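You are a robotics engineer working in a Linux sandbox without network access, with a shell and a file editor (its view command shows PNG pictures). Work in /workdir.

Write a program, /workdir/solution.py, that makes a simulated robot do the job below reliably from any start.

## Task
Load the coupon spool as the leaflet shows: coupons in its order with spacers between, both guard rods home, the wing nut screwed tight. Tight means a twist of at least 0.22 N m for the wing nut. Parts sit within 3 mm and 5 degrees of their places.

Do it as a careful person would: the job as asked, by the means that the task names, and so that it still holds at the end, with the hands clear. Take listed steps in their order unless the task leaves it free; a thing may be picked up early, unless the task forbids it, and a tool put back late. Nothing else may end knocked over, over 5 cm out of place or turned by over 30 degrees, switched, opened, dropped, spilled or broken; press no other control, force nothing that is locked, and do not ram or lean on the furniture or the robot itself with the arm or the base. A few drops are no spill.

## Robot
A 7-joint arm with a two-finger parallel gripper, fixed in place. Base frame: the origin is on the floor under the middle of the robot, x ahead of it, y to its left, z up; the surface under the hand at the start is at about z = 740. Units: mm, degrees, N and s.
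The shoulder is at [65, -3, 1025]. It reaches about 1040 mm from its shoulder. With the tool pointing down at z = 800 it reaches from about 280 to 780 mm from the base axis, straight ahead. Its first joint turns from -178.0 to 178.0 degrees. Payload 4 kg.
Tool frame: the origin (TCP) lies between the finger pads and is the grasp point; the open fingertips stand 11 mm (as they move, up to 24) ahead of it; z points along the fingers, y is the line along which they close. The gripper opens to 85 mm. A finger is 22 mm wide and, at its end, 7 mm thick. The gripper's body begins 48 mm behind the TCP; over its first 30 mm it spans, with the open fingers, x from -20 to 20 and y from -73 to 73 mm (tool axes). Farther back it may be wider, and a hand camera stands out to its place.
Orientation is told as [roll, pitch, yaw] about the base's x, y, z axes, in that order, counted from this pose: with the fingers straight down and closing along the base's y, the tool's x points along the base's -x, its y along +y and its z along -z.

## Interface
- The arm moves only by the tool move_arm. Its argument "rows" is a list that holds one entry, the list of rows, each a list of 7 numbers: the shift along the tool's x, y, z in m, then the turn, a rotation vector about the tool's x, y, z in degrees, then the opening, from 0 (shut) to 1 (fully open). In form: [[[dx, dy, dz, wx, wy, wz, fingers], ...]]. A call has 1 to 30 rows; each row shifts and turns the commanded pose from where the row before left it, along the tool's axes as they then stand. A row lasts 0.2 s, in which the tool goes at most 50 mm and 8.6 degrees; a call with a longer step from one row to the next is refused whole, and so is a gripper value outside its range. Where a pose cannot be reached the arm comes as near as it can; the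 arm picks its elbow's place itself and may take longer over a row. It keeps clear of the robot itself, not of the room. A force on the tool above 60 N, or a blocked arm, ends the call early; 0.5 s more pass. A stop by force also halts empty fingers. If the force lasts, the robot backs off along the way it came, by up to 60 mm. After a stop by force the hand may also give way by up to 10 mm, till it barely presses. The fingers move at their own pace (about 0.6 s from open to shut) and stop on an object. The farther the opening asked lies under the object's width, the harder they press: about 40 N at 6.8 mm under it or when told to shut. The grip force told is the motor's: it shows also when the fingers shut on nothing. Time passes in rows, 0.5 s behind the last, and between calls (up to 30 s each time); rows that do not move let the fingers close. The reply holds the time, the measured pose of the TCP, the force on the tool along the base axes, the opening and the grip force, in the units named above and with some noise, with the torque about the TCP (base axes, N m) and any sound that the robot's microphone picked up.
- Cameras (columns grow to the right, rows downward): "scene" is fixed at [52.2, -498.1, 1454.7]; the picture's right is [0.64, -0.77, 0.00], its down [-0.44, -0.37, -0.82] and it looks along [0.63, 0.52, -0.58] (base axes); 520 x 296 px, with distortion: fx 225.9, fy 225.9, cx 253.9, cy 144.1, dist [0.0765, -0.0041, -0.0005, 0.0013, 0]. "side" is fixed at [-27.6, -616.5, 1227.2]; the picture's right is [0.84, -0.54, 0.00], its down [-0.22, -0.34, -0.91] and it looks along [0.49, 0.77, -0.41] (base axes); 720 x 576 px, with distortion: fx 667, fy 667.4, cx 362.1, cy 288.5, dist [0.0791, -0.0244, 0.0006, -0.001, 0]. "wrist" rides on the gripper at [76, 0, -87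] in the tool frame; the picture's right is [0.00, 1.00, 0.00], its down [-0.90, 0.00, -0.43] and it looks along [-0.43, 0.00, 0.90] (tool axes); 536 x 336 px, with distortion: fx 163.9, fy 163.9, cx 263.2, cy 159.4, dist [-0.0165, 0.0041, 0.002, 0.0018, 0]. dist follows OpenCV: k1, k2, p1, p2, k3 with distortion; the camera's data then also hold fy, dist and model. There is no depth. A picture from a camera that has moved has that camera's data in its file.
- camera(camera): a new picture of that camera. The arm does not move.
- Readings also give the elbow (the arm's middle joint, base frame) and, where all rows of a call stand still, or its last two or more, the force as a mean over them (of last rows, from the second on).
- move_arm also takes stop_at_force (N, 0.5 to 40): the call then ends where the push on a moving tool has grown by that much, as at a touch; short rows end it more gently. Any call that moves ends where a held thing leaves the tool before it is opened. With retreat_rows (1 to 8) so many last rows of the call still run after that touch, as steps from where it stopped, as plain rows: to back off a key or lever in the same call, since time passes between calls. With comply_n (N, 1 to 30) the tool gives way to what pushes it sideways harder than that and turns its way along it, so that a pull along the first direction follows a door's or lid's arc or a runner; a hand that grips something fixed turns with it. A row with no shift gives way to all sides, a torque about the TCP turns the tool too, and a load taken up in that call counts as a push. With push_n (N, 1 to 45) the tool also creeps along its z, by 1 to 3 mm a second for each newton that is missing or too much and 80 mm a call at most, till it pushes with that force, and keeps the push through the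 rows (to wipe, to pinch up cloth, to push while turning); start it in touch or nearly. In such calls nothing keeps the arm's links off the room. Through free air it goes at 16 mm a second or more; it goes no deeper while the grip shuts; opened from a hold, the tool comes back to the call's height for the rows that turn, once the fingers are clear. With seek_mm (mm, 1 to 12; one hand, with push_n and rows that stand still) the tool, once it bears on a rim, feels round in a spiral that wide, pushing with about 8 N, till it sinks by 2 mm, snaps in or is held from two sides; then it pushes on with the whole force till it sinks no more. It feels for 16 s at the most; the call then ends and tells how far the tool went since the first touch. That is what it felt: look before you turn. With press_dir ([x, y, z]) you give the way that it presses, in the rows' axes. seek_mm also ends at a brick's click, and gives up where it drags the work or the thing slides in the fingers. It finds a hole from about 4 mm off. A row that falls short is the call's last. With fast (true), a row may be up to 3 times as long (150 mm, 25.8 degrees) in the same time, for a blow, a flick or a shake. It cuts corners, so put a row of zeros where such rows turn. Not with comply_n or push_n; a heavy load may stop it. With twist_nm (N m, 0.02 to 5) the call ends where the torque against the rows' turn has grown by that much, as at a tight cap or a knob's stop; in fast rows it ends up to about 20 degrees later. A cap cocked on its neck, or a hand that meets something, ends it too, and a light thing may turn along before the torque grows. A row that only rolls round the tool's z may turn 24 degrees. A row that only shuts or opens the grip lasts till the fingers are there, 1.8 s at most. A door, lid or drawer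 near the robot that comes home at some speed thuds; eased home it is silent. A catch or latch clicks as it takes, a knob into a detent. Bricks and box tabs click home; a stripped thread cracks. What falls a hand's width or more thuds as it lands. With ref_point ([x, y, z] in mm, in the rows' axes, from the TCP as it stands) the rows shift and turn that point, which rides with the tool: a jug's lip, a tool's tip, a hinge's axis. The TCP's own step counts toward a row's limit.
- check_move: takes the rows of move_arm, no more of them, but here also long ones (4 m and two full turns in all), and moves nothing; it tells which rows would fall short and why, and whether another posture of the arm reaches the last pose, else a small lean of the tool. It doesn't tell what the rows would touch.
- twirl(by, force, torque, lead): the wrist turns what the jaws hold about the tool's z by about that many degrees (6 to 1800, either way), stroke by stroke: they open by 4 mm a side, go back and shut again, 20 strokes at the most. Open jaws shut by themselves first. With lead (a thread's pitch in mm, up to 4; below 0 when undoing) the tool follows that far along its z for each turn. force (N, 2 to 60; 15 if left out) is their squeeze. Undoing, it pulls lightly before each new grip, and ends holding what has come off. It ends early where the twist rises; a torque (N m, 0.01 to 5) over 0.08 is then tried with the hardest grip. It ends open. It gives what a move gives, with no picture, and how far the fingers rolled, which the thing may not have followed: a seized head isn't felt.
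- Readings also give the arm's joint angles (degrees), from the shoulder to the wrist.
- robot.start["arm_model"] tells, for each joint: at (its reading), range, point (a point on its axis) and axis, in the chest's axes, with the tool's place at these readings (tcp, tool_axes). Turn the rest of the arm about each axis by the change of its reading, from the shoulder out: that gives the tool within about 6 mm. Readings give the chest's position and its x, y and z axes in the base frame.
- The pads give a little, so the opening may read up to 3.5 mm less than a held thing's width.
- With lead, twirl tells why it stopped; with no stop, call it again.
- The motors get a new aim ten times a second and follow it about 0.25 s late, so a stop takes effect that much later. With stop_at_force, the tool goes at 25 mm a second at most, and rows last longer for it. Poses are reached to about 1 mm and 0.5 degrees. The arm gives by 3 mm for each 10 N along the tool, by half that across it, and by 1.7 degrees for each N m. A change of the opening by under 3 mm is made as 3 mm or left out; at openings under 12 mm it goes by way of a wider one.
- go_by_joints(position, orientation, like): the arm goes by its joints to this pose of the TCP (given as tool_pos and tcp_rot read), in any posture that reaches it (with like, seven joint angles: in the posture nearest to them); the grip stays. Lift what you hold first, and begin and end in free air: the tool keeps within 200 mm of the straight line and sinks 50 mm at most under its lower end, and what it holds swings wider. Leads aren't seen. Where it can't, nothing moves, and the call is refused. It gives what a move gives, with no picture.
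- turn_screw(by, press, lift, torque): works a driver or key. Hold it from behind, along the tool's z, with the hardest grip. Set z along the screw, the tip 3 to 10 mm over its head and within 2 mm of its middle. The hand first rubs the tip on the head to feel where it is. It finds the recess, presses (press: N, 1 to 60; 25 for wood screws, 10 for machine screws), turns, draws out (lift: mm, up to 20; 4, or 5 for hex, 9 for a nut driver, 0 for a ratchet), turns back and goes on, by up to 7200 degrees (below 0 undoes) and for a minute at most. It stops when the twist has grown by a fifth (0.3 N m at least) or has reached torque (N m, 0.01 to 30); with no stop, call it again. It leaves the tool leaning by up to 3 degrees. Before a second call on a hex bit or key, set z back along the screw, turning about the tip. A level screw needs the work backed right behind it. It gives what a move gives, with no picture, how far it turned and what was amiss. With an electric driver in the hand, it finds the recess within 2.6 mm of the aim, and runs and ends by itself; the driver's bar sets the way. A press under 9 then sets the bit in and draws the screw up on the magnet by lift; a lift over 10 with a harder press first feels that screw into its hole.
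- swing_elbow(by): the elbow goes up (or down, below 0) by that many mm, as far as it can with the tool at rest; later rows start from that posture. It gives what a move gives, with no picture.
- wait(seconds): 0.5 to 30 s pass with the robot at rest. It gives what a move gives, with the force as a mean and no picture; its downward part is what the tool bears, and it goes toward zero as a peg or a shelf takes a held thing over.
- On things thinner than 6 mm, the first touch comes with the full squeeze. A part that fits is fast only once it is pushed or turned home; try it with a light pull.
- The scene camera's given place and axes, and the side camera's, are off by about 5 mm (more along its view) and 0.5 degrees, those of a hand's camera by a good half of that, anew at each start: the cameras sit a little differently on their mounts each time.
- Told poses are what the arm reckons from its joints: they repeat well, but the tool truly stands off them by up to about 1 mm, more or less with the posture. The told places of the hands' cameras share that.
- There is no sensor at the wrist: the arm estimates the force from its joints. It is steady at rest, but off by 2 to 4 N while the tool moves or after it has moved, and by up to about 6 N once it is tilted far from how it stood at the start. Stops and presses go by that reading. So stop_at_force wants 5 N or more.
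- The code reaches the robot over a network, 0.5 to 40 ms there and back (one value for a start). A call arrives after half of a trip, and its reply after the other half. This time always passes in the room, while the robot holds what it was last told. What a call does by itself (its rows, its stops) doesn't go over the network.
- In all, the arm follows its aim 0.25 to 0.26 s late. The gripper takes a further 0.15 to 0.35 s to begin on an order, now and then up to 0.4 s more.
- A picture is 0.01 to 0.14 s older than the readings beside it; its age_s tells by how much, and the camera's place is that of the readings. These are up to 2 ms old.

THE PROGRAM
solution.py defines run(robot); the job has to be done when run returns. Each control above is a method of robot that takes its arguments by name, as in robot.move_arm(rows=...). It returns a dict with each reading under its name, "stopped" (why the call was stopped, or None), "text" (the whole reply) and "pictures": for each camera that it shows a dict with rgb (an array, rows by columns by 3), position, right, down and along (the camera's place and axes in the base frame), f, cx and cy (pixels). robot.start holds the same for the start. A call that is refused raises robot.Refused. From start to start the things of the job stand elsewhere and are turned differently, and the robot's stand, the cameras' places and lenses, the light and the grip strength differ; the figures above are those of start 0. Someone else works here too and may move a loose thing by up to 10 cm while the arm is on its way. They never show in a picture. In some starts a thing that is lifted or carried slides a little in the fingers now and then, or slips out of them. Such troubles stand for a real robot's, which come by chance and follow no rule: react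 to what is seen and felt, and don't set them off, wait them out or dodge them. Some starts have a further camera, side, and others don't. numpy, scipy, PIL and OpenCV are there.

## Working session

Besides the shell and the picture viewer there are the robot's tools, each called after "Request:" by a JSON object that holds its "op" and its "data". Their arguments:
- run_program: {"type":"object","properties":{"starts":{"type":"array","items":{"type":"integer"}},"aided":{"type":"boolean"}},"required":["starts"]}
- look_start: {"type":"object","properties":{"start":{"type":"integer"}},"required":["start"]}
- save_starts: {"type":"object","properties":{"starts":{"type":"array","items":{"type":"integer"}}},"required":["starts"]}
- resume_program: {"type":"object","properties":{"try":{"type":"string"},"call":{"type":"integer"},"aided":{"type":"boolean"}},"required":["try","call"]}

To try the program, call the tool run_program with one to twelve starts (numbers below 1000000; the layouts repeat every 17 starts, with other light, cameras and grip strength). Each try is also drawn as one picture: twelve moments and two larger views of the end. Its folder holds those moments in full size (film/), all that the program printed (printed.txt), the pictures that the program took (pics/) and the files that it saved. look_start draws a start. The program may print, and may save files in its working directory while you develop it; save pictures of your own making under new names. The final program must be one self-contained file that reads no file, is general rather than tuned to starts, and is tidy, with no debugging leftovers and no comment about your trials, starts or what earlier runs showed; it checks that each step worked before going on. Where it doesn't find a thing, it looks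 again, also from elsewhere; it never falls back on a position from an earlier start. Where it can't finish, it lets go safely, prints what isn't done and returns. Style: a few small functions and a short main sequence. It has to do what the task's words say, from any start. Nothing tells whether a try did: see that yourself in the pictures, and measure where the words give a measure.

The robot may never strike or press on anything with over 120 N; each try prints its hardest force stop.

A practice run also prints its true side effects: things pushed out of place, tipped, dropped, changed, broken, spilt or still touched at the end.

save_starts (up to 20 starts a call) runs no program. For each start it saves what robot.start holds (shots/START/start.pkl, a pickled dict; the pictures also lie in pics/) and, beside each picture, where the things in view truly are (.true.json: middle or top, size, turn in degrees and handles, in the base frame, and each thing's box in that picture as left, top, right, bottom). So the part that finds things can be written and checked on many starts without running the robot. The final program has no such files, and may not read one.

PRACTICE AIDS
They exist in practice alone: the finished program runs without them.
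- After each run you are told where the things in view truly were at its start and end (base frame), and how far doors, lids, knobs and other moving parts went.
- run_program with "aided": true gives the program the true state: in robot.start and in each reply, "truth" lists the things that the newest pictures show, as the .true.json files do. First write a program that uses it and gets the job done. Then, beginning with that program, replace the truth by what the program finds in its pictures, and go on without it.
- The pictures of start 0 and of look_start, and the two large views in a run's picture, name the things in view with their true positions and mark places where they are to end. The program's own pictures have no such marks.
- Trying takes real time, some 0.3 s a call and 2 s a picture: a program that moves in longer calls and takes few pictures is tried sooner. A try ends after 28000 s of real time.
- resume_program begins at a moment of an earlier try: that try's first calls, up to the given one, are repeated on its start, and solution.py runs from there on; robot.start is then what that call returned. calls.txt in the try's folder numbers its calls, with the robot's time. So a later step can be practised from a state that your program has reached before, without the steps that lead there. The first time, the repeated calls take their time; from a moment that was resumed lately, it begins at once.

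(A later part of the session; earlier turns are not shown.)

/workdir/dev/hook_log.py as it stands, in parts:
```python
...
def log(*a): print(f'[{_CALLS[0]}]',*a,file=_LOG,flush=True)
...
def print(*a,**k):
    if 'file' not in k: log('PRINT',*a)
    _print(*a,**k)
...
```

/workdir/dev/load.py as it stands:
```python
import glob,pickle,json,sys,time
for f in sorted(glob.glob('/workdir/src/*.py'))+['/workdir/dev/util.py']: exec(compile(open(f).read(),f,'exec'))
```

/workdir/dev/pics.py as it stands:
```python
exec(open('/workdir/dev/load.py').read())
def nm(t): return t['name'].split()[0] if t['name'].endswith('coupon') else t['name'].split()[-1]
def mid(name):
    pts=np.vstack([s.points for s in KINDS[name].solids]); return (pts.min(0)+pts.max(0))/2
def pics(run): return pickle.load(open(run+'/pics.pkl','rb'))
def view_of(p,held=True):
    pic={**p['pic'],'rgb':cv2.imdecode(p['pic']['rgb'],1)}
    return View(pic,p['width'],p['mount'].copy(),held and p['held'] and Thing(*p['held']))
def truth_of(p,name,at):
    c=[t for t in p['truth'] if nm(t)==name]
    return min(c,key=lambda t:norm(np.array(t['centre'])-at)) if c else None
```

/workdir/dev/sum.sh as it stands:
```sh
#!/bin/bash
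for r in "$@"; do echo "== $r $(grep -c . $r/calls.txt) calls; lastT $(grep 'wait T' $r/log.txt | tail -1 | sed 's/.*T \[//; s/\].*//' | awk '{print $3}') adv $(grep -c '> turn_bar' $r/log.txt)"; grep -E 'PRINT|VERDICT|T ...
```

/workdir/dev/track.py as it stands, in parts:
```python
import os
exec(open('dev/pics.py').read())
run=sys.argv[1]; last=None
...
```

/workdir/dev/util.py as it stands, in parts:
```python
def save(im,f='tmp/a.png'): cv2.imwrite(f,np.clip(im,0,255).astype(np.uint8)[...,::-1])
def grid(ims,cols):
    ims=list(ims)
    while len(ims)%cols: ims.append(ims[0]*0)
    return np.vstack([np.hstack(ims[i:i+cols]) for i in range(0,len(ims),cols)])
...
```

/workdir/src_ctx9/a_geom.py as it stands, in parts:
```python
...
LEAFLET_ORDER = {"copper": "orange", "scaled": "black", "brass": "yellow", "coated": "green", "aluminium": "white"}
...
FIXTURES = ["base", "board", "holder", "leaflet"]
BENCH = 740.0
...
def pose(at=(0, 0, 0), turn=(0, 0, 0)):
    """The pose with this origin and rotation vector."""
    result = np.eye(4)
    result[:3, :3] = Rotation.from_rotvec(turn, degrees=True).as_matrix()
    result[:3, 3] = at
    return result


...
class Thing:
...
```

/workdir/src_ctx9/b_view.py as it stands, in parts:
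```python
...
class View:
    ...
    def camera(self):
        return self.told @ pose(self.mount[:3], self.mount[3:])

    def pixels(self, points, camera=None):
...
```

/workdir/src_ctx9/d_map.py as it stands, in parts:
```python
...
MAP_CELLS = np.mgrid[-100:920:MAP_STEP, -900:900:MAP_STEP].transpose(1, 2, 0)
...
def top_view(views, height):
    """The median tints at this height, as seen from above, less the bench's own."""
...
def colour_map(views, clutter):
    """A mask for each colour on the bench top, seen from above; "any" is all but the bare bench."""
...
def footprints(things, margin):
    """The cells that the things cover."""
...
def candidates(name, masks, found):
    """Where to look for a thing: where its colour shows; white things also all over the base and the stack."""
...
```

```bash
cd /workdir; cat dev/util.py; cat dev/track.py; dev/sum.sh runs/047_* | grep -E '==|DROP|VERDICT'; cat > dev/crops.py <<'E'
# crops round a named part (true place) in the pictures of a run: crops.py RUN:name:firstcall ...
exec(open('dev/pics.py').read())
tiles=[]
for a in sys.argv[1:]:
    run,name,call=a.split(':'); A=[p for p in pics('runs/'+run) if p['call']>int(call)]; L=[]
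    for p in A[:26]:
        t=truth_of(p,name,np.zeros(3))
        if not t: continue
        v=view_of(p); c=np.array(t['centre']); d=norm(c-v.camera[:3,3]); px=v.pixels(c)
        if (px>20).all() and px[0]<516 and px[1]<316: L.append((d,p,v,px,t))
    for d,p,v,px,t in sorted(L,key=lambda x:x[0])[:4]:
        s=164*60/d; M=np.float32([[150/s,0,150-px[0]*150/s],[0,150/s,150-px[1]*150/s]])
        im=cv2.warpAffine(v.rgb,M,(300,300),flags=cv2.INTER_CUBIC); cv2.putText(im,f"{run[-3:]} {p['call']} z{t['centre'][2]:.0f} t{t['tilt']} d{d:.0f}",(3,14),0,.5,(255,255,0),1); tiles.append(im)
cv2.imwrite('tmp/a.png',np.clip(grid(tiles,4),0,255).astype(np.uint8)[...,::-1])
E
python3 dev/crops.py 047_start186:copper:120 047_start189:copper:60 047_start188:aluminium:350 047_start182:aluminium:300
```

```text
def save(im,f='tmp/a.png'): cv2.imwrite(f,np.clip(im,0,255).astype(np.uint8)[...,::-1])
def grid(ims,cols):
    ims=list(ims)
    while len(ims)%cols: ims.append(ims[0]*0)
    return np.vstack([np.hstack(ims[i:i+cols]) for i in range(0,len(ims),cols)])
def overlay(v,things,others=(),size=None,out=360):
    uv=np.vstack([v.pixels(placed(t.pose,v.outline(t,others)[0])) for t in things])
    if not len(uv): uv=v.pixels(things[0].at[None])
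    c=(uv.min(0)+uv.max(0))/2; size=size or max(50,1.3*np.ptp(uv,axis=0).max()); k=out/size
    A=np.array([[k,0,(size/2-c[0])*k],[0,k,(size/2-c[1])*k]])
    im=np.ascontiguousarray(cv2.warpAffine(v.rgb,A,(out,out),flags=cv2.INTER_CUBIC))
    for u in uv@A[:,:2].T+A[:,2]: cv2.circle(im,tuple(int(round(a)) for a in u),0,(255,0,255),2)
    return im
np.set_printoptions(precision=2,suppress=True,linewidth=200)
def loadview(run,n,mount,width=85):
    import json
    import glob
    f=[x for x in sorted(glob.glob(f'{run}/pics/*_wrist.json')) if not x.endswith('/000_wrist.json')][n-1]
    d=json.load(open(f));d['rgb']=cv2.imread(f[:-4]+'png')[...,::-1]
    return View(d,width,mount)
import os
exec(open('dev/pics.py').read())
run=sys.argv[1]; last=None
for p in pics(run):
    T=p['truth'] or []
    row=[(nm(t),[round(x) for x in t['centre']],round(t['tilt']),round(t['yaw'])) for t in T if nm(t) in sys.argv[2:]]
    key=[(r[0],np.array(r[1])//2,r[2]//2) for r in row]
    if str(key)!=last and p['call']>=int(os.environ.get('FROM',0)): print(p['call'],*[f'{r[0]}{r[1]}t{r[2]}y{r[3]}' for r in row])
    last=str(key)
== runs/047_start180 1100 calls; lastT 0.93 adv 1
[41] PRINT DROP copper over aluminium 15 z 859.0
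[204] PRINT DROP brass over coated 40 z 855.0
[1100] VERDICT cop773 spa783 sca792 spa802 bra811 spa820 coa830 spa839 alu849 spa858 bar870y-1 nut887 rod819/1.3 rod819/0.3 base [416.0, 343.0, 817.0] 26.0
== runs/047_start181 472 calls; lastT -0.01 adv 0
[40] PRINT DROP copper over brass 2 z 848.0
[472] VERDICT bra773 cop778 spa788 sca797 spa807 base [384.0, 365.0, 817.0] -76.0
== runs/047_start182 582 calls; lastT -0.08 adv 0
[40] PRINT DROP copper over coated 31 z 825.0
[90] PRINT DROP coated over aluminium 27 z 862.0
[582] VERDICT cop773 spa783 sca792 spa802 bra811 spa821 coa830t180 spa840 base [501.0, 475.0, 817.0] 30.0
== runs/047_start183 804 calls; lastT 0.63 adv 1
[42] PRINT DROP copper over brass 11 z 864.0
[126] PRINT DROP scaled over coated 5 z 867.0
[804] VERDICT cop773 spa783 sca792 spa801 bra811 spa820 coa830 spa839 alu849 spa858 bar870y-1 nut887 rod819/0.5 rod819/1.4 base [523.0, -38.0, 817.0] 117.0
== runs/047_start184 391 calls; lastT -0.21 adv 0
[40] PRINT DROP copper over coated 33 z 819.0
[391] VERDICT  base [420.0, 415.0, 817.0] 119.0
== runs/047_start185 467 calls; lastT 0.01 adv 0
[78] PRINT DROP scaled over aluminium 18 z 832.0
[467] VERDICT cop773 spa783 base [471.0, 432.0, 817.0] 23.0
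== runs/047_start186 375 calls; lastT 0.03 adv 0
[40] PRINT DROP copper over coated 7 z 816.0
[375] VERDICT  base [447.0, 522.0, 817.0] -70.0
== runs/047_start187 1130 calls; lastT 0.81 adv 1
[39] PRINT DROP copper over aluminium 31 z 896.0
[322] PRINT DROP coated over aluminium 2 z 883.0
[1130] VERDICT cop773 spa783 sca792 spa801 bra811 spa820 coa830 spa839 alu849 spa858 bar870y-1 nut887 rod819/1.7 rod819/0.6 base [477.0, 111.0, 817.0] -102.0
== runs/047_start188 670 calls; lastT -0.05 adv 0
[79] PRINT DROP scaled over aluminium 39 z 884.0
[250] PRINT DROP brass over aluminium 9 z 880.0
[670] VERDICT cop773 spa783 sca792 spa802 bra811 spa821 coa830 spa840 base [468.0, 369.0, 817.0] 54.0
== runs/047_start189 367 calls; lastT -0.04 adv 0
[40] PRINT DROP copper over brass 7 z 874.0
[367] VERDICT  base [634.0, 19.0, 817.0] 166.0
```

View /workdir/tmp/a.png

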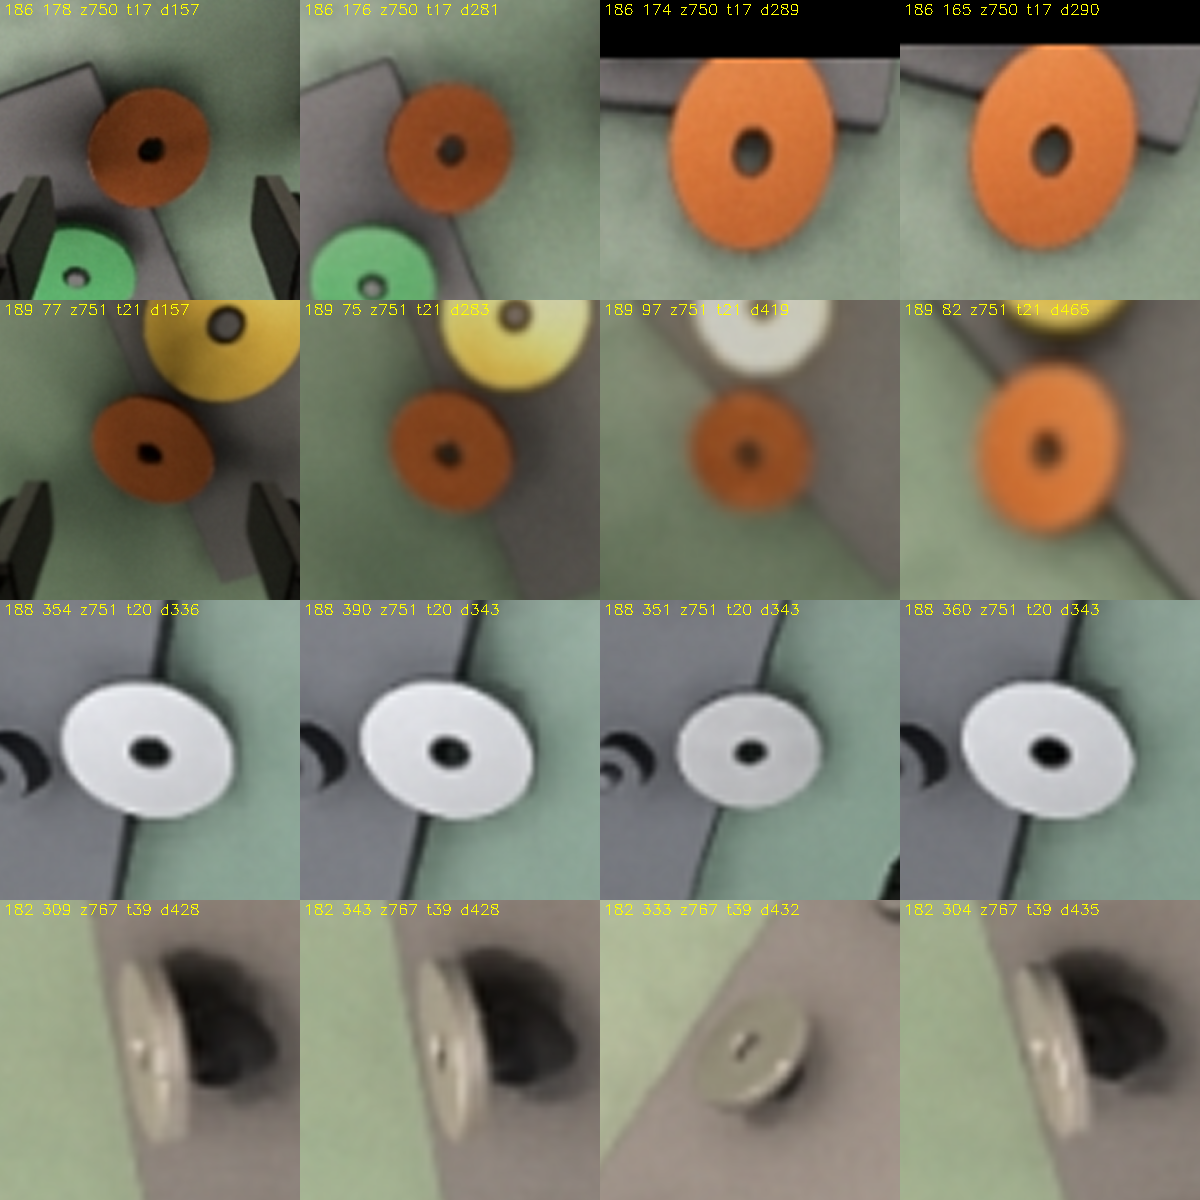

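```bash
cd /workdir; for r in 180 183 184 185 187 188; do echo "== $r"; grep -E 'PRINT|< plan_grip|> pick|> rearr|  q (copper|scaled|brass|coated|aluminium)' runs/047_start$r/log.txt | awk '/DROP/{n=26} n>0{print; n--}' | grep -v HELD | cut -c1-150 | head -44; done
```

```text
== 180
[41] PRINT DROP copper over aluminium 15 z 859.0
[41] PRINT Trouble with the copper: staged
[73]   q copper 0.22 at [414.78 340.88 770.5 ] tilt 0.0 yaw 28.1 err [ 184.78 -143.13   21.01] true tilt 0 yaw 146.0 
[76]   q copper 0.34 at [419.17 341.01 770.5 ] tilt 0.0 yaw 27.7 err [ 189.17 -142.99   21.01] true tilt 0 yaw 146.0 
[76] > pick copper
[76] < plan_grip (48, array([0. , 0. , 2.5]), 15, 0, 16, 0)
[78]   q copper 1.00 at [230.13 484.72 748.  ] tilt 0.0 yaw -1.1 err [ 0.13  0.72 -1.49] true tilt 0 yaw 146.0 
[80]   q copper 0.95 at [230.65 484.26 748.  ] tilt 0.0 yaw -0.8 err [ 0.65  0.26 -1.49] true tilt 0 yaw 146.0 
[82] PRINT Trouble with the copper: the fingers met something beside the copper
[112]   q copper 0.29 at [416.07 341.3  770.5 ] tilt 0.0 yaw 28.2 err [ 186.07 -142.7    21.01] true tilt 0 yaw 146.0 
[115]   q copper 0.21 at [418.21 343.62 770.5 ] tilt 0.0 yaw 27.9 err [ 188.21 -140.38   21.01] true tilt 0 yaw 146.0 
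[115] > pick copper
[115] < plan_grip (48, array([0. , 0. , 2.5]), 195, 0, 16, 0)
[119]   q copper 1.00 at [229.79 485.06 748.  ] tilt 0.0 yaw -1.1 err [-0.21  1.06 -1.49] true tilt 0 yaw 146.0 
[121]   q copper 0.86 at [229.22 485.48 748.  ] tilt 0.0 yaw -2.0 err [-0.78  1.48 -1.49] true tilt 0 yaw 146.0 
[136]   q copper 0.96 at [417.25 343.57 770.5 ] tilt 0.0 yaw 27.8 err [0.25 0.57 0.01] true tilt 0 yaw -97.0 
[136] > pick spacer
[136] < plan_grip (23, array([0., 0., 7.]), 75, 0, 16, 0)
[155] > pick scaled
[155] < plan_grip (48, array([0. , 0. , 2.5]), 345, 0, 16, 0)
[157]   q scaled 0.95 at [230.72 535.56 762.  ] tilt 0.0 yaw 1.5 err [-0.28 -1.44 -2.49] true tilt 38 yaw 143.0 
[159]   q scaled 0.46 at [231.85 536.86 762.  ] tilt 0.0 yaw 0.7 err [ 0.85 -0.14 -2.49] true tilt 38 yaw 143.0 
[159]   q scaled 0.50 at [230.97 534.61 767.  ] tilt 0.0 yaw 1.1 err [-0.03 -2.39  2.51] true tilt 38 yaw 143.0 
[204] PRINT DROP brass over coated 40 z 855.0
[204] PRINT Trouble with the brass: staged
[235]   q brass 0.45 at [420.   345.23 808.5 ] tilt 0.0 yaw 27.6 err [113.    29.23  69.01] true tilt 0 yaw -10.0 
[238]   q brass 0.43 at [414.68 345.42 808.5 ] tilt 0.0 yaw 28.0 err [107.68  29.42  69.01] true tilt 0 yaw -10.0 
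[238] > pick brass
[238] < plan_grip (48, array([0. , 0. , 2.5]), 315, 0, 16, 0)
[240]   q brass 1.00 at [306.73 316.55 740.  ] tilt 0.0 yaw 0.2 err [-0.27  0.55  0.51] true tilt 0 yaw -10.0 
[242]   q brass 0.82 at [307.33 316.13 740.  ] tilt 0.0 yaw 0.8 err [0.33 0.13 0.51] true tilt 0 yaw -10.0 
[257]   q brass 0.97 at [416.54 343.   808.5 ] tilt 0.0 yaw 28.2 err [-0.46  0.    0.01] true tilt 0 yaw -19.0 
[257] > pick spacer
[257] < plan_grip (23, array([0., 0., 7.]), 0, 0, 16, 0)
[276] > pick coated
[276] < plan_grip (48, array([0. , 0. , 2.5]), 330, 0, 16, 0)
[278]   q coated 0.96 at [257.65 436.93 762.  ] tilt 0.0 yaw 0.4 err [-0.35 -0.07  0.51] true tilt 0 yaw 124.0 
[280]   q coated 0.75 at [258.   437.07 762.  ] tilt 0.0 yaw -0.2 err [0.   0.07 0.51] true tilt 0 yaw 124.0 
[295]   q coated 0.87 at [416.87 343.34 827.5 ] tilt 0.0 yaw 28.3 err [-0.13  0.34  0.01] true tilt 0 yaw 105.0 
[295] > pick spacer
[295] < plan_grip (23, array([0., 0., 7.]), 15, 0, 16, 0)
[314] PRINT Trouble with the aluminium: the aluminium was not found
[344]   q aluminium 0.41 at [419.94 346.15 846.5 ] tilt 0.0 yaw 27.8 err [ 243.94 -126.85   82.01] true tilt 39 yaw 127.0 
[347]   q aluminium 0.40 at [413.93 346.45 846.5 ] tilt 0.0 yaw 27.3 err [ 237.93 -126.55   82.01] true tilt 39 yaw 127.0 
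== 183
[42] PRINT DROP copper over brass 11 z 864.0
[42] PRINT Trouble with the copper: staged
[74]   q copper 0.22 at [522.29 -37.21 770.5 ] tilt 0.0 yaw -54.2 err [ 163.29 -201.21   21.01] true tilt 0 yaw 111.0 
[77]   q copper 0.16 at [523.63 -37.74 770.5 ] tilt 0.0 yaw -54.1 err [ 164.63 -201.74   21.01] true tilt 0 yaw 111.0 
[77] > pick copper
[77] < plan_grip (48, array([0. , 0. , 2.5]), 225, 0, 16, 0)
[79]   q copper 1.00 at [358.68 164.24 748.  ] tilt 0.0 yaw 0.1 err [-0.32  0.24 -1.49] true tilt 0 yaw 111.0 
[81]   q copper 0.94 at [357.93 164.89 748.  ] tilt 0.0 yaw 0.9 err [-1.07  0.89 -1.49] true tilt 0 yaw 111.0 
[96]   q copper 0.92 at [522.94 -37.27 770.5 ] tilt 0.0 yaw -53.9 err [-0.06 -0.27  0.01] true tilt 0 yaw 136.0 
[96] > pick spacer
[96] < plan_grip (23, array([0., 0., 7.]), 330, 0, 16, 0)
[115] > pick scaled
[115] < plan_grip (48, array([0. , 0. , 2.5]), 300, 0, 16, 0)
[117]   q scaled 0.77 at [496.9  266.96 762.  ] tilt 0.0 yaw -0.4 err [-0.1  -0.04  0.51] true tilt 0 yaw 107.0 
[119]   q scaled 0.75 at [496.48 266.36 762.  ] tilt 0.0 yaw -0.4 err [-0.52 -0.64  0.51] true tilt 0 yaw 107.0 
[126] PRINT DROP scaled over coated 5 z 867.0
[126] PRINT Trouble with the scaled: staged
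[157]   q scaled 0.39 at [525.38 -37.57 789.5 ] tilt 0.0 yaw -54.0 err [   3.38 -147.57   50.01] true tilt 0 yaw 114.0 
[160]   q scaled 0.49 at [522.66 -33.67 789.5 ] tilt 0.0 yaw -53.8 err [   0.66 -143.67   50.01] true tilt 0 yaw 114.0 
[160] > pick scaled
[160] < plan_grip (48, array([0. , 0. , 2.5]), 210, 0, 16, 0)
[162]   q scaled 0.96 at [521.9  109.15 740.  ] tilt 0.0 yaw 0.1 err [-0.1  -0.85  0.51] true tilt 0 yaw 114.0 
[164]   q scaled 0.85 at [521.65 109.   740.  ] tilt 0.0 yaw -0.5 err [-0.35 -1.    0.51] true tilt 0 yaw 114.0 
[179]   q scaled 0.65 at [523.08 -38.34 789.5 ] tilt 0.0 yaw -54.8 err [ 0.08 -0.34  0.01] true tilt 0 yaw 173.0 
[179] > pick spacer
[179] < plan_grip (23, array([0., 0., 7.]), 330, 0, 16, 0)
[198] > pick brass
[198] < plan_grip (48, array([0. , 0. , 2.5]), 330, 0, 16, 0)
[201]   q brass 0.45 at [339.51 203.41 762.  ] tilt 0.0 yaw -0.1 err [-0.49 -5.59 -2.49] true tilt 39 yaw 112.0 
[201]   q brass 0.44 at [338.23 202.05 753.  ] tilt 0.0 yaw 0.1 err [ -1.77  -6.95 -11.49] true tilt 39 yaw 112.0 
[203]   q brass 0.20 at [338.69 202.63 762.  ] tilt 0.0 yaw 0.6 err [-1.31 -6.37 -2.49] true tilt 39 yaw 112.0 
[203]   q brass 0.20 at [338.87 202.9  762.  ] tilt 0.0 yaw 0.7 err [-1.13 -6.1  -2.49] true tilt 39 yaw 112.0 
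[203]   q brass 0.27 at [338.85 204.38 762.42] tilt 11.0 yaw -0.5 err [-0.94 -5.05 -2.12] true tilt 39 yaw 112.0 
[203] PRINT Trouble with the brass: the brass is not where it was
[233]   q brass 0.39 at [525.23 -38.22 808.5 ] tilt 0.0 yaw -53.9 err [ 185.23 -247.22   44.01] true tilt 39 yaw 112.0 
[235]   q brass 0.40 at [522.64 -34.38 808.5 ] tilt 0.0 yaw -52.8 err [ 182.64 -243.38   44.01] true tilt 39 yaw 112.0 
[235] > pick brass
[235] < plan_grip (48, array([0. , 0. , 2.5]), 270, 0, 16, 0)
[237]   q brass 0.46 at [338.49 207.93 762.  ] tilt 0.0 yaw 0.3 err [-1.51 -1.07 -2.49] true tilt 39 yaw 112.0 
== 184
[40] PRINT DROP copper over coated 33 z 819.0
[40] PRINT Trouble with the copper: staged
[72]   q copper 0.30 at [419.36 413.09 770.5 ] tilt 0.0 yaw -60.4 err [  56.36 -130.91   31.01] true tilt 0 yaw 124.0 
[75]   q copper 0.27 at [419.72 416.09 770.5 ] tilt 0.0 yaw -61.0 err [  56.72 -127.91   31.01] true tilt 0 yaw 124.0 
[75] PRINT Trouble with the copper: the copper was not found
[107]   q copper 0.25 at [419.15 413.78 770.5 ] tilt 0.0 yaw -61.3 err [  56.15 -130.22   31.01] true tilt 0 yaw 124.0 
[110]   q copper 0.24 at [422.56 415.88 770.5 ] tilt 0.0 yaw -61.1 err [  59.56 -128.12   31.01] true tilt 0 yaw 124.0 
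[110] PRINT Trouble with the copper: the copper was not found
[142]   q copper 0.21 at [420.47 414.18 770.5 ] tilt 0.0 yaw -60.4 err [  57.47 -129.82   31.01] true tilt 0 yaw 124.0 
[145]   q copper 0.19 at [419.51 415.57 770.5 ] tilt 0.0 yaw -60.6 err [  56.51 -128.43   31.01] true tilt 0 yaw 124.0 
[145] PRINT Trouble with the copper: the copper was not found
[176]   q copper 0.26 at [419.03 414.29 770.5 ] tilt 0.0 yaw -61.4 err [  56.03 -129.71   31.01] true tilt 0 yaw 124.0 
[179]   q copper 0.21 at [421.06 416.22 770.5 ] tilt 0.0 yaw -61.1 err [  58.06 -127.78   31.01] true tilt 0 yaw 124.0 
[179] PRINT Trouble with the copper: the copper was not found
[210]   q copper 0.25 at [417.44 413.91 770.5 ] tilt 0.0 yaw -60.8 err [  54.44 -130.09   31.01] true tilt 0 yaw 124.0 
[213]   q copper 0.21 at [418.71 416.15 770.5 ] tilt 0.0 yaw -60.6 err [  55.71 -127.85   31.01] true tilt 0 yaw 124.0 
[213] > pick copper
[213] < plan_grip (48, array([0. , 0. , 2.5]), 60, 0, 16, 0)
[216]   q copper 0.55 at [362.94 544.09 740.  ] tilt 0.0 yaw -1.5 err [-0.06  0.09  0.51] true tilt 0 yaw 124.0 
[216]   q copper 0.54 at [362.93 544.12 740.  ] tilt 0.0 yaw -1.5 err [-0.07  0.12  0.51] true tilt 0 yaw 124.0 
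[218]   q copper 0.43 at [362.12 543.68 740.  ] tilt 0.0 yaw -1.2 err [-0.88 -0.32  0.51] true tilt 0 yaw 124.0 
[218]   q copper 0.43 at [362.11 543.69 740.  ] tilt 0.0 yaw -1.2 err [-0.89 -0.31  0.51] true tilt 0 yaw 124.0 
[222] PRINT Trouble with the copper: the copper was not gripped squarely
[255]   q copper 0.24 at [418.45 413.15 770.5 ] tilt 0.0 yaw -60.7 err [  60.45 -122.85   31.01] true tilt 0 yaw 123.0 
[258]   q copper 0.23 at [421.33 414.9  770.5 ] tilt 0.0 yaw -61.0 err [  63.32 -121.1    31.01] true tilt 0 yaw 123.0 
[258] > pick copper
== 185
[78] PRINT DROP scaled over aluminium 18 z 832.0
[78] PRINT Trouble with the scaled: staged
[109]   q scaled 0.45 at [473.3  434.91 789.5 ] tilt 0.0 yaw 23.4 err [ 263.3  -248.09   50.01] true tilt 0 yaw 133.0 
[112]   q scaled 0.55 at [468.89 434.75 789.5 ] tilt 0.0 yaw 23.4 err [ 258.89 -248.25   50.01] true tilt 0 yaw 133.0 
[112] > pick scaled
[112] < plan_grip (48, array([0. , 0. , 2.5]), 15, 0, 16, 0)
[114]   q scaled 0.59 at [209.82 683.21 740.  ] tilt 0.0 yaw -0.0 err [-0.18  0.21  0.51] true tilt 0 yaw 133.0 
[114]   q scaled 0.61 at [209.92 683.83 745.  ] tilt 0.0 yaw 0.1 err [-0.08  0.83  5.51] true tilt 0 yaw 133.0 
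[116]   q scaled 0.60 at [209.83 683.34 740.  ] tilt 0.0 yaw 0.1 err [-0.17  0.34  0.51] true tilt 0 yaw 133.0 
[116]   q scaled 0.60 at [209.83 683.34 740.  ] tilt 0.0 yaw 0.1 err [-0.17  0.34  0.51] true tilt 0 yaw 133.0 
[120] PRINT Trouble with the scaled: the scaled was not gripped squarely
[152]   q scaled 0.48 at [473.22 434.86 789.5 ] tilt 0.0 yaw 23.0 err [ 273.22 -246.14   50.01] true tilt 0 yaw 135.0 
[155]   q scaled 0.50 at [468.76 434.64 789.5 ] tilt 0.0 yaw 23.2 err [ 268.76 -246.36   50.01] true tilt 0 yaw 135.0 
[155] > pick scaled
[155] < plan_grip (48, array([0. , 0. , 2.5]), 45, 0, 16, 0)
[157]   q scaled 0.94 at [199.86 680.8  740.  ] tilt 0.0 yaw 0.2 err [-0.14 -0.2   0.51] true tilt 0 yaw 135.0 
[159]   q scaled 0.76 at [199.86 681.13 740.  ] tilt 0.0 yaw -0.3 err [-0.14  0.13  0.51] true tilt 0 yaw 135.0 
[163] PRINT Trouble with the scaled: the scaled was not gripped squarely
[196]   q scaled 0.51 at [473.08 434.6  789.5 ] tilt 0.0 yaw 23.4 err [ 280.08 -240.4    50.01] true tilt 0 yaw 135.0 
[199]   q scaled 0.53 at [468.4 434.6 789.5] tilt 0.0 yaw 23.1 err [ 275.4  -240.4    50.01] true tilt 0 yaw 135.0 
[199] > pick scaled
[199] < plan_grip (48, array([0. , 0. , 2.5]), 225, 0, 16, 0)
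[201]   q scaled 0.86 at [193.39 674.31 740.  ] tilt 0.0 yaw -0.4 err [ 0.39 -0.69  0.51] true tilt 0 yaw 135.0 
[203]   q scaled 0.77 at [193.28 674.31 740.  ] tilt 0.0 yaw -0.5 err [ 0.28 -0.69  0.51] true tilt 0 yaw 135.0 
[207] PRINT Trouble with the scaled: the scaled was not gripped squarely
[239]   q scaled 0.48 at [473.89 434.56 789.5 ] tilt 0.0 yaw 23.6 err [ 287.89 -234.44   50.01] true tilt 0 yaw 135.0 
== 187
[39] PRINT DROP copper over aluminium 31 z 896.0
[39] PRINT Trouble with the copper: staged
[71]   q copper 0.29 at [472.54 108.69 770.5 ] tilt 0.0 yaw -95.8 err [  24.54 -235.31   21.01] true tilt 0 yaw 88.0 
[74]   q copper 0.25 at [475.72 111.45 770.5 ] tilt 0.0 yaw -95.7 err [  27.72 -232.55   21.01] true tilt 0 yaw 88.0 
[74] > pick copper
[74] < plan_grip (48, array([0. , 0. , 2.5]), 15, 0, 16, 0)
[77]   q copper 0.98 at [448.11 342.93 748.  ] tilt 0.0 yaw 0.1 err [ 0.11 -1.07 -1.49] true tilt 0 yaw 88.0 
[79]   q copper 0.79 at [448.31 343.01 748.  ] tilt 0.0 yaw -0.7 err [ 0.31 -0.99 -1.49] true tilt 0 yaw 88.0 
[81] PRINT Trouble with the copper: the fingers met something beside the copper
[110]   q copper 0.25 at [472.31 109.08 770.5 ] tilt 0.0 yaw -95.8 err [  25.31 -232.92   21.01] true tilt 0 yaw 88.0 
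[113]   q copper 0.19 at [475.99 109.25 770.5 ] tilt 0.0 yaw -95.3 err [  28.99 -232.75   21.01] true tilt 0 yaw 88.0 
[113] > pick copper
[113] < plan_grip (48, array([0. , 0. , 2.5]), 195, 0, 16, 0)
[116]   q copper 0.95 at [447.39 342.2  748.  ] tilt 0.0 yaw 1.3 err [ 0.39  0.2  -1.49] true tilt 0 yaw 88.0 
[118]   q copper 0.89 at [447.11 342.43 748.  ] tilt 0.0 yaw 0.3 err [ 0.11  0.43 -1.49] true tilt 0 yaw 88.0 
[120] PRINT Trouble with the copper: the fingers met something beside the copper
[152]   q copper 0.30 at [470.39 108.59 770.5 ] tilt 0.0 yaw -95.8 err [  23.39 -233.41   21.01] true tilt 0 yaw 88.0 
[155]   q copper 0.26 at [476.95 108.44 770.5 ] tilt 0.0 yaw -95.1 err [  29.95 -233.56   21.01] true tilt 0 yaw 88.0 
[155] > pick copper
[155] < plan_grip (48, array([0. , 0. , 2.5]), 15, 0, 16, 0)
[158]   q copper 0.92 at [447.34 341.11 748.  ] tilt 0.0 yaw -0.1 err [ 0.34 -0.89 -1.49] true tilt 0 yaw 88.0 
[160]   q copper 0.75 at [447.54 340.89 748.  ] tilt 0.0 yaw -1.2 err [ 0.54 -1.11 -1.49] true tilt 0 yaw 88.0 
[162] PRINT Trouble with the copper: the fingers met something beside the copper
[193]   q copper 0.25 at [472.91 110.41 770.5 ] tilt 0.0 yaw -95.5 err [  25.91 -231.59   21.01] true tilt 0 yaw 88.0 
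[196]   q copper 0.24 at [477.25 110.3  770.5 ] tilt 0.0 yaw -95.1 err [  30.25 -231.7    21.01] true tilt 0 yaw 88.0 
[196] > pick copper
[322] PRINT DROP coated over aluminium 2 z 883.0
[322] PRINT Trouble with the coated: staged
[353]   q coated 0.46 at [479.06 111.1  827.5 ] tilt 0.0 yaw -95.3 err [  -0.94 -208.9    78.01] true tilt 0 yaw 95.0 
[356]   q coated 0.53 at [474.6  113.99 827.5 ] tilt 0.0 yaw -95.4 err [  -5.4  -206.01   78.01] true tilt 0 yaw 95.0 
[356] > pick coated
[356] < plan_grip (48, array([0. , 0. , 2.5]), 195, 32, 16, 0)
[360]   q coated 1.00 at [480.8  319.29 748.  ] tilt 0.0 yaw -0.5 err [ 0.8  -0.71 -1.49] true tilt 0 yaw 95.0 
[362]   q coated 1.00 at [480.41 319.82 748.  ] tilt 0.0 yaw -0.8 err [ 0.41 -0.18 -1.49] true tilt 0 yaw 95.0 
[366] PRINT Trouble with the coated: the coated was not gripped squarely
[397]   q coated 0.46 at [478.79 111.4  827.5 ] tilt 0.0 yaw -96.0 err [  -3.21 -205.6    78.01] true tilt 0 yaw 93.0 
[400]   q coated 0.49 at [474.37 114.13 827.5 ] tilt 0.0 yaw -95.3 err [  -7.63 -202.87   78.01] true tilt 0 yaw 93.0 
[400] > pick coated
[400] < plan_grip (48, array([0. , 0. , 2.5]), 45, 40, 16, 0)
[403]   q coated 1.00 at [481.96 316.83 748.  ] tilt 0.0 yaw 0.1 err [-0.04 -0.17 -1.49] true tilt 0 yaw 93.0 
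[405]   q coated 1.00 at [482.16 317.64 748.  ] tilt 0.0 yaw -0.1 err [ 0.16  0.64 -1.49] true tilt 0 yaw 93.0 
[409] PRINT Trouble with the coated: the part slipped out of the fingers
[439]   q coated 0.49 at [478.92 111.21 827.5 ] tilt 0.0 yaw -95.4 err [   0.92 -209.79   78.01] true tilt 0 yaw 91.0 
[442]   q coated 0.56 at [474.14 113.87 827.5 ] tilt 0.0 yaw -95.3 err [  -3.86 -207.13   78.01] true tilt 0 yaw 91.0 
== 188
[79] PRINT DROP scaled over aluminium 39 z 884.0
[79] PRINT Trouble with the scaled: staged
[111]   q scaled 0.37 at [470.89 371.07 789.5 ] tilt 0.0 yaw -125.7 err [ 130.89 -216.93   40.01] true tilt 0 yaw 121.0 
[114]   q scaled 0.53 at [465.18 370.74 789.5 ] tilt 0.0 yaw -126.0 err [ 125.18 -217.26   40.01] true tilt 0 yaw 121.0 
[114] > pick scaled
[114] < plan_grip (48, array([0. , 0. , 2.5]), 15, 0, 16, 0)
[116]   q scaled 0.65 at [339.78 586.74 748.  ] tilt 0.0 yaw 0.3 err [-0.22 -1.26 -1.49] true tilt 0 yaw 121.0 
[116]   q scaled 0.74 at [339.46 591.28 762.  ] tilt 0.0 yaw 0.2 err [-0.54  3.28 12.51] true tilt 0 yaw 121.0 
[118]   q scaled 0.35 at [340.57 595.5  762.  ] tilt 0.0 yaw 0.6 err [ 0.57  7.5  12.51] true tilt 0 yaw 121.0 
[118]   q scaled 0.64 at [339.84 590.15 753.  ] tilt 0.0 yaw 0.5 err [-0.16  2.15  3.51] true tilt 0 yaw 121.0 
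[122] PRINT Trouble with the scaled: the scaled was not gripped squarely
[154]   q scaled 0.35 at [470.57 371.39 789.5 ] tilt 0.0 yaw -125.7 err [ 130.57 -217.61   40.01] true tilt 0 yaw 121.0 
[157]   q scaled 0.56 at [465.12 371.21 789.5 ] tilt 0.0 yaw -125.3 err [ 125.12 -217.79   40.01] true tilt 0 yaw 121.0 
[157] > pick scaled
[157] < plan_grip (48, array([0. , 0. , 2.5]), 45, 0, 16, 0)
[160]   q scaled 0.75 at [340.54 587.17 748.  ] tilt 0.0 yaw 0.2 err [ 0.54 -1.83 -1.49] true tilt 0 yaw 121.0 
[162]   q scaled 0.39 at [340.85 587.35 748.  ] tilt 0.0 yaw 1.1 err [ 0.85 -1.65 -1.49] true tilt 0 yaw 121.0 
[162]   q scaled 0.60 at [339.31 590.01 753.  ] tilt 0.0 yaw 0.0 err [-0.69  1.01  3.51] true tilt 0 yaw 121.0 
[166] PRINT Trouble with the scaled: the scaled was not gripped squarely
[197]   q scaled 0.40 at [470.29 371.7  789.5 ] tilt 0.0 yaw -125.8 err [ 130.29 -216.3    40.01] true tilt 0 yaw 121.0 
[200]   q scaled 0.51 at [465.2  371.13 789.5 ] tilt 0.0 yaw -125.8 err [ 125.2  -216.87   40.01] true tilt 0 yaw 121.0 
[200] > pick scaled
[200] < plan_grip (48, array([0. , 0. , 2.5]), 225, 0, 16, 0)
[203]   q scaled 0.87 at [339.63 587.62 748.  ] tilt 0.0 yaw 0.6 err [-0.37 -0.38 -1.49] true tilt 0 yaw 121.0 
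[205]   q scaled 0.76 at [338.56 587.64 748.  ] tilt 0.0 yaw 1.6 err [-1.44 -0.36 -1.49] true tilt 0 yaw 121.0 
[250] PRINT DROP brass over aluminium 9 z 880.0
[250] PRINT Trouble with the brass: staged
[281]   q brass 0.41 at [469.46 370.43 808.5 ] tilt 0.0 yaw -125.3 err [120.46 -83.57  65.01] true tilt 7 yaw 129.0 
[284]   q brass 0.31 at [463.65 371.64 808.5 ] tilt 0.0 yaw -126.4 err [114.65 -82.36  65.01] true tilt 7 yaw 129.0 
[284] > pick brass
[284] < plan_grip (48, array([0. , 0. , 2.5]), 15, 0, 16, 0)
[286]   q brass 0.93 at [349.02 452.31 740.  ] tilt 0.0 yaw 0.2 err [ 0.02 -1.69 -3.49] true tilt 7 yaw 129.0 
[288]   q brass 0.66 at [349.36 452.91 740.  ] tilt 0.0 yaw 0.4 err [ 0.36 -1.09 -3.49] true tilt 7 yaw 129.0 
[288]   q brass 0.65 at [349.33 453.03 740.  ] tilt 0.0 yaw 0.3 err [ 0.33 -0.97 -3.49] true tilt 7 yaw 129.0 
[303]   q brass 0.94 at [467.73 368.87 808.5 ] tilt 0.0 yaw -126.3 err [-0.27 -1.13  0.01] true tilt 0 yaw 65.0 
[303] > pick spacer
[303] < plan_grip (23, array([0., 0., 7.]), 15, 0, 16, 0)
[322] > pick coated
[322] < plan_grip (48, array([0. , 0. , 2.5]), 330, 0, 16, 0)
[324]   q coated 0.98 at [386.52 551.93 762.  ] tilt 0.0 yaw 0.6 err [-0.48 -1.07  0.51] true tilt 0 yaw 104.0 
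[326]   q coated 0.74 at [386.92 552.6  762.  ] tilt 0.0 yaw 0.3 err [-0.08 -0.4   0.51] true tilt 0 yaw 104.0 
[341]   q coated 0.84 at [467.2  368.64 827.5 ] tilt 0.0 yaw -126.7 err [ 0.2  -0.36  0.01] true tilt 0 yaw 83.0 
[341] > pick spacer
[341] < plan_grip (23, array([0., 0., 7.]), 15, 0, 16, 0)
```

```bash
cd /workdir
cat > dev/strays.py <<'E'
# the surveys of a run in which some coupon is off its peg
import os,re; os.environ['OMP_NUM_THREADS']=os.environ['OPENBLAS_NUM_THREADS']='1'
exec(open('dev/pics.py').read())
from multiprocessing import Pool
cv2.setNumThreads(1)
def surveys(run,every=False):
    A=pics(run); L=open(run+'/log.txt').read(); seen=set()
    S=sorted(glob.glob(run+'/state_*.pkl'),key=lambda f:int(f.split('_')[-1][:-4])); d=pickle.load(open(S[-1],'rb'))
    clutter=None if d['clutter'] is None else np.unpackbits(d['clutter'])[:MAP_CELLS[...,0].size].reshape(MAP_CELLS.shape[:2])>0
    for c in map(int,re.findall(r'\[(\d+)\] > survey',L)):
        P=[p for p in A if p['call']>c][:13]
        if len(P)<13 or not P[11]['things']: continue
        known=[Thing(n,q) for n,q in (P[11]['things'] if c else [x for x in P[12]['things'] if x[0] in FIXTURES])]
        fitted=[t.name for t in known]
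        truth={nm(t):t for p in P[:12] for t in p['truth'] if nm(t) in LEAFLET_ORDER and nm(t) not in fitted}
        key=str([(n,np.array(t['centre'])//3,t['tilt']//4) for n,t in sorted(truth.items())])
        odd=any(abs(t['centre'][2]-764)>1 or 3<t['tilt']<177 for t in truth.values())
        if key in seen or not (odd or every): continue
        seen.add(key); V=[view_of(p) for p in P[:12]]
        for v in V: v.mount=P[12]['mount']
        yield c,V,known,truth,clutter
E
cat > tmp/t1.py <<'E'
exec(open('dev/strays.py').read())
def one(run):
    out=[]
    for c,V,known,truth,clutter in surveys(run):
        masks=colour_map(V[:9],clutter); tints=top_view(V[:9],BENCH+15)
        for n,t in truth.items():
            if abs(t['centre'][2]-764)>1 or 3<t['tilt']<177:
                f=footprints([Thing(n,pose(t['centre']))],0); m=[(round(m,2),round(norm((s[:3,3]-t['centre'])[:2]))) for s,m in candidates(n,masks,known)][:6]
                out.append(f"{run[-3:]} {c} {n} z{t['centre'][2]:.0f} t{t['tilt']} { {k:round(float(masks[k][f].mean()),2) for k in masks if k not in('any','bulky') and masks[k][f].mean()>.08} } {np.nanmedian(tints[f],0)} cand {[(float(a),b) for a,b in m if b<25]}")
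    return out
with Pool(2) as p:
    for r in p.imap(one,sys.argv[1:]): print('\n'.join(r),flush=True)
E
python3 tmp/t1.py runs/047_* runs/046_start178
```

```text
180 41 copper z752 t0 {'orange': 0.96} [-0.07  0.65  0.67] cand [(1.0, 1), (0.17, 20), (0.16, 19), (0.16, 20), (0.15, 21)]
180 41 aluminium z767 t37 {'grey': 0.86, 'black': 0.13} [-0.02  0.17  0.  ] cand []
180 82 copper z752 t0 {'orange': 0.95} [-0.01  0.62  0.66] cand [(1.0, 1), (0.17, 21), (0.17, 20), (0.16, 19), (0.15, 21)]
180 82 aluminium z767 t39 {'grey': 0.79, 'white': 0.14} [ 0.    0.17 -0.01] cand []
180 204 brass z742 t0 {'yellow': 0.9} [0.04 0.22 0.49] cand [(0.95, 2), (0.2, 21)]
180 204 aluminium z767 t39 {'grey': 0.87, 'black': 0.12} [-0.01  0.16 -0.01] cand []
180 314 aluminium z767 t39 {'grey': 0.84, 'black': 0.14} [-0.02  0.17 -0.01] cand []
181 40 copper z769 t0 {'orange': 0.92} [0.   0.59 0.64] cand [(0.89, 5), (0.2, 18), (0.19, 18), (0.17, 15)]
181 160 brass z773 t0 {'grey': 0.22, 'black': 0.39, 'orange': 0.08, 'yellow': 0.24} [-0.2   0.23  0.06] cand [(0.32, 17), (0.3, 5), (0.14, 22)]
182 40 copper z752 t0 {'bench': 0.1, 'green': 0.72, 'yellow': 0.14} [-0.05 -0.42  0.09] cand []
182 40 coated z757 t180 {'bench': 0.1, 'green': 0.81, 'yellow': 0.08} [-0.05 -0.42  0.08] cand [(1.0, 3)]
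182 90 copper z752 t0 {'orange': 0.92} [-0.05  0.64  0.67] cand [(1.0, 2), (0.17, 21), (0.15, 19), (0.15, 19)]
182 90 coated z748 t168 {'bench': 0.3, 'green': 0.7} [-0.07 -0.46  0.07] cand [(0.93, 7), (0.2, 20), (0.15, 23), (0.14, 13)]
182 90 aluminium z767 t39 {'grey': 0.44, 'black': 0.53} [-0.16  0.13 -0.03] cand []
182 277 aluminium z767 t39 {'grey': 0.48, 'black': 0.5} [-0.12  0.13 -0.04] cand []
183 42 copper z752 t0 {'orange': 0.98} [-0.06  0.59  0.59] cand [(0.96, 1), (0.2, 20), (0.16, 20), (0.16, 21)]
183 42 brass z767 t39 {'grey': 0.19, 'yellow': 0.76} [-0.13  0.33  0.52] cand [(0.83, 3), (0.19, 23), (0.18, 24), (0.18, 17)]
183 126 scaled z742 t0 {'bench': 0.17, 'grey': 0.08, 'black': 0.75} [-0.17  0.14 -0.04] cand [(0.82, 4), (0.27, 24), (0.2, 20), (0.17, 20), (0.14, 16)]
183 126 brass z767 t39 {'grey': 0.25, 'yellow': 0.75} [-0.14  0.3   0.48] cand [(0.86, 3), (0.19, 23), (0.18, 17), (0.18, 23)]
183 126 coated z767 t38 {'bench': 0.27, 'grey': 0.09, 'green': 0.64} [-0.13 -0.34  0.07] cand [(0.72, 2), (0.21, 19), (0.2, 21), (0.17, 20), (0.12, 20), (0.08, 24)]
183 203 brass z767 t39 {'grey': 0.23, 'yellow': 0.75} [-0.15  0.29  0.5 ] cand [(0.86, 3), (0.2, 17), (0.18, 22)]
183 203 coated z767 t38 {'bench': 0.27, 'green': 0.65} [-0.12 -0.35  0.07] cand [(0.75, 2), (0.2, 19), (0.19, 21), (0.17, 20), (0.1, 20), (0.08, 24)]
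184 40 copper z742 t0 {'green': 0.5, 'orange': 0.25, 'yellow': 0.17} [-0.08 -0.19  0.17] cand [(0.45, 7)]
184 40 coated z751 t173 {'bench': 0.14, 'green': 0.83} [-0.08 -0.41  0.08] cand [(1.0, 2), (0.14, 19), (0.14, 19), (0.13, 22), (0.13, 22), (0.12, 21)]
184 222 copper z742 t0 {'green': 0.44, 'orange': 0.3, 'yellow': 0.19} [-0.09 -0.04  0.23] cand [(0.5, 6)]
184 222 coated z747 t180 {'bench': 0.2, 'green': 0.76} [-0.07 -0.37  0.09] cand [(0.98, 2), (0.14, 22), (0.12, 19), (0.08, 22)]
185 78 scaled z742 t0 {'bench': 0.27, 'grey': 0.15, 'white': 0.25, 'black': 0.34} [-0.03  0.16 -0.02] cand [(0.54, 8)]
185 78 aluminium z751 t8 {'grey': 0.27, 'white': 0.6, 'black': 0.1} [ 0.04  0.17 -0.02] cand [(0.79, 2)]
185 120 scaled z742 t0 {'bench': 0.21, 'grey': 0.09, 'white': 0.43, 'black': 0.27} [ 0.02  0.16 -0.03] cand [(0.56, 13)]
185 120 aluminium z747 t0 {'bench': 0.16, 'white': 0.77} [ 0.12  0.16 -0.03] cand [(1.0, 5)]
185 163 scaled z742 t0 {'bench': 0.15, 'grey': 0.12, 'white': 0.42, 'black': 0.31} [ 0.02  0.16 -0.03] cand [(0.54, 12)]
185 163 aluminium z747 t0 {'bench': 0.13, 'white': 0.8} [ 0.13  0.16 -0.03] cand [(1.0, 4)]
185 207 scaled z742 t0 {'bench': 0.17, 'grey': 0.1, 'white': 0.4, 'black': 0.32} [ 0.    0.16 -0.03] cand [(0.53, 11)]
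185 207 aluminium z747 t0 {'bench': 0.13, 'white': 0.8} [ 0.13  0.16 -0.03] cand [(1.0, 4)]
185 252 scaled z742 t0 {'bench': 0.11, 'grey': 0.11, 'white': 0.32, 'black': 0.42} [-0.06  0.16 -0.02] cand [(0.59, 11), (0.3, 23)]
185 252 aluminium z747 t11 {'bench': 0.11, 'grey': 0.14, 'white': 0.69} [ 0.07  0.16 -0.02] cand [(0.97, 0)]
185 296 scaled z742 t0 {'grey': 0.1, 'white': 0.29, 'black': 0.43} [-0.08  0.16 -0.02] cand [(0.59, 13), (0.31, 23)]
185 296 aluminium z747 t10 {'grey': 0.1, 'white': 0.72} [ 0.08  0.16 -0.02] cand [(0.97, 5)]
186 40 copper z750 t17 {'orange': 0.89, 'yellow': 0.08} [-0.19  0.65  0.68] cand [(0.98, 2), (0.22, 22), (0.18, 19), (0.15, 20)]
186 182 copper z749 t16 {'orange': 0.9} [-0.17  0.65  0.69] cand [(0.98, 2), (0.19, 22), (0.18, 19), (0.15, 21)]
186 223 copper z749 t15 {'orange': 0.89} [-0.16  0.63  0.66] cand [(0.97, 3), (0.21, 23), (0.18, 18), (0.16, 19)]
186 297 copper z749 t14 {'orange': 0.9} [-0.17  0.63  0.66] cand [(0.96, 3), (0.21, 22), (0.17, 18), (0.16, 18)]
187 39 copper z752 t0 {'orange': 0.98} [-0.04  0.62  0.65] cand [(0.99, 1), (0.16, 19), (0.16, 20), (0.15, 21), (0.14, 21)]
187 39 aluminium z772 t56 {'grey': 0.8, 'orange': 0.14} [-0.04  0.19 -0.  ] cand []
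187 81 copper z752 t0 {'orange': 0.97} [-0.03  0.65  0.66] cand [(1.0, 1), (0.16, 20), (0.16, 20), (0.15, 20), (0.14, 22)]
187 81 aluminium z767 t39 {'grey': 0.85} [ 0.    0.17 -0.01] cand []
187 162 copper z752 t0 {'orange': 0.95} [-0.04  0.64  0.65] cand [(1.0, 1), (0.15, 20), (0.15, 20), (0.14, 19), (0.13, 22)]
187 162 aluminium z768 t40 {'grey': 0.5, 'white': 0.42} [ 0.03  0.17 -0.02] cand [(0.55, 4)]
187 322 coated z752 t0 {'bench': 0.19, 'green': 0.81} [ 0.01 -0.36  0.08] cand [(1.0, 0), (0.14, 20), (0.13, 20), (0.13, 20)]
187 322 aluminium z764 t30 {'grey': 0.24, 'white': 0.72} [ 0.08  0.16 -0.04] cand [(0.93, 4)]
187 366 coated z752 t0 {'bench': 0.17, 'green': 0.83} [-0.02 -0.37  0.08] cand [(1.0, 1), (0.12, 20), (0.12, 20), (0.12, 21)]
187 366 aluminium z764 t28 {'grey': 0.19, 'white': 0.76} [ 0.07  0.16 -0.04] cand [(0.95, 2)]
187 409 coated z752 t0 {'bench': 0.18, 'green': 0.82} [ 0.02 -0.37  0.07] cand [(1.0, 1), (0.13, 19), (0.13, 21), (0.13, 21), (0.13, 20), (0.12, 20)]
187 409 aluminium z764 t30 {'grey': 0.18, 'white': 0.75} [ 0.08  0.16 -0.04] cand [(0.89, 4)]
187 450 coated z752 t0 {'bench': 0.16, 'green': 0.84} [-0.02 -0.37  0.08] cand [(1.0, 2), (0.15, 19), (0.14, 19), (0.13, 22)]
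187 450 aluminium z764 t29 {'grey': 0.21, 'white': 0.72} [ 0.07  0.16 -0.04] cand [(0.94, 4)]
187 492 coated z752 t0 {'bench': 0.17, 'green': 0.83} [ 0.01 -0.38  0.08] cand [(1.0, 2), (0.13, 19), (0.12, 22), (0.12, 20), (0.12, 18), (0.11, 21)]
187 492 aluminium z764 t29 {'grey': 0.22, 'white': 0.73} [ 0.08  0.16 -0.05] cand [(0.91, 2)]
187 533 coated z752 t0 {'bench': 0.18, 'green': 0.82} [-0.   -0.38  0.08] cand [(1.0, 0), (0.14, 20), (0.13, 20), (0.12, 20)]
187 533 aluminium z764 t30 {'grey': 0.23, 'white': 0.7} [ 0.07  0.16 -0.04] cand [(0.9, 4)]
187 640 aluminium z764 t30 {'grey': 0.35, 'white': 0.64} [ 0.06  0.17 -0.04] cand [(0.84, 5)]
188 79 scaled z752 t0 {'grey': 0.09, 'black': 0.91} [-0.22  0.16 -0.05] cand [(0.9, 3), (0.28, 20), (0.24, 17)]
188 79 aluminium z759 t16 {'grey': 0.14, 'white': 0.8} [ 0.12  0.15 -0.03] cand [(0.99, 2)]
188 250 brass z746 t7 {'yellow': 0.91} [0.11 0.2  0.49] cand [(0.98, 4), (0.18, 24), (0.18, 16)]
188 250 aluminium z751 t20 {'grey': 0.09, 'white': 0.84} [ 0.14  0.15 -0.03] cand [(0.99, 2)]
188 360 aluminium z751 t20 {'grey': 0.09, 'white': 0.89} [ 0.16  0.15 -0.03] cand [(0.98, 2)]
189 40 copper z751 t21 {'orange': 0.86, 'yellow': 0.08} [-0.04  0.61  0.64] cand [(0.98, 3), (0.19, 18), (0.19, 22), (0.15, 18)]
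189 158 copper z750 t17 {'orange': 0.85, 'yellow': 0.11} [-0.05  0.6   0.61] cand [(0.99, 4), (0.18, 16), (0.17, 24), (0.17, 19)]
178 115 brass z752 t0 {'green': 0.71, 'yellow': 0.26} [-0.05 -0.39  0.1 ] cand [(0.48, 7)]
178 115 coated z757 t180 {'bench': 0.09, 'green': 0.83, 'yellow': 0.08} [-0.06 -0.4   0.08] cand [(1.0, 2)]
178 186 coated z811 t180 {'bench': 0.15, 'grey': 0.22, 'black': 0.43, 'yellow': 0.15} [-0.21  0.2   0.09] cand []
```

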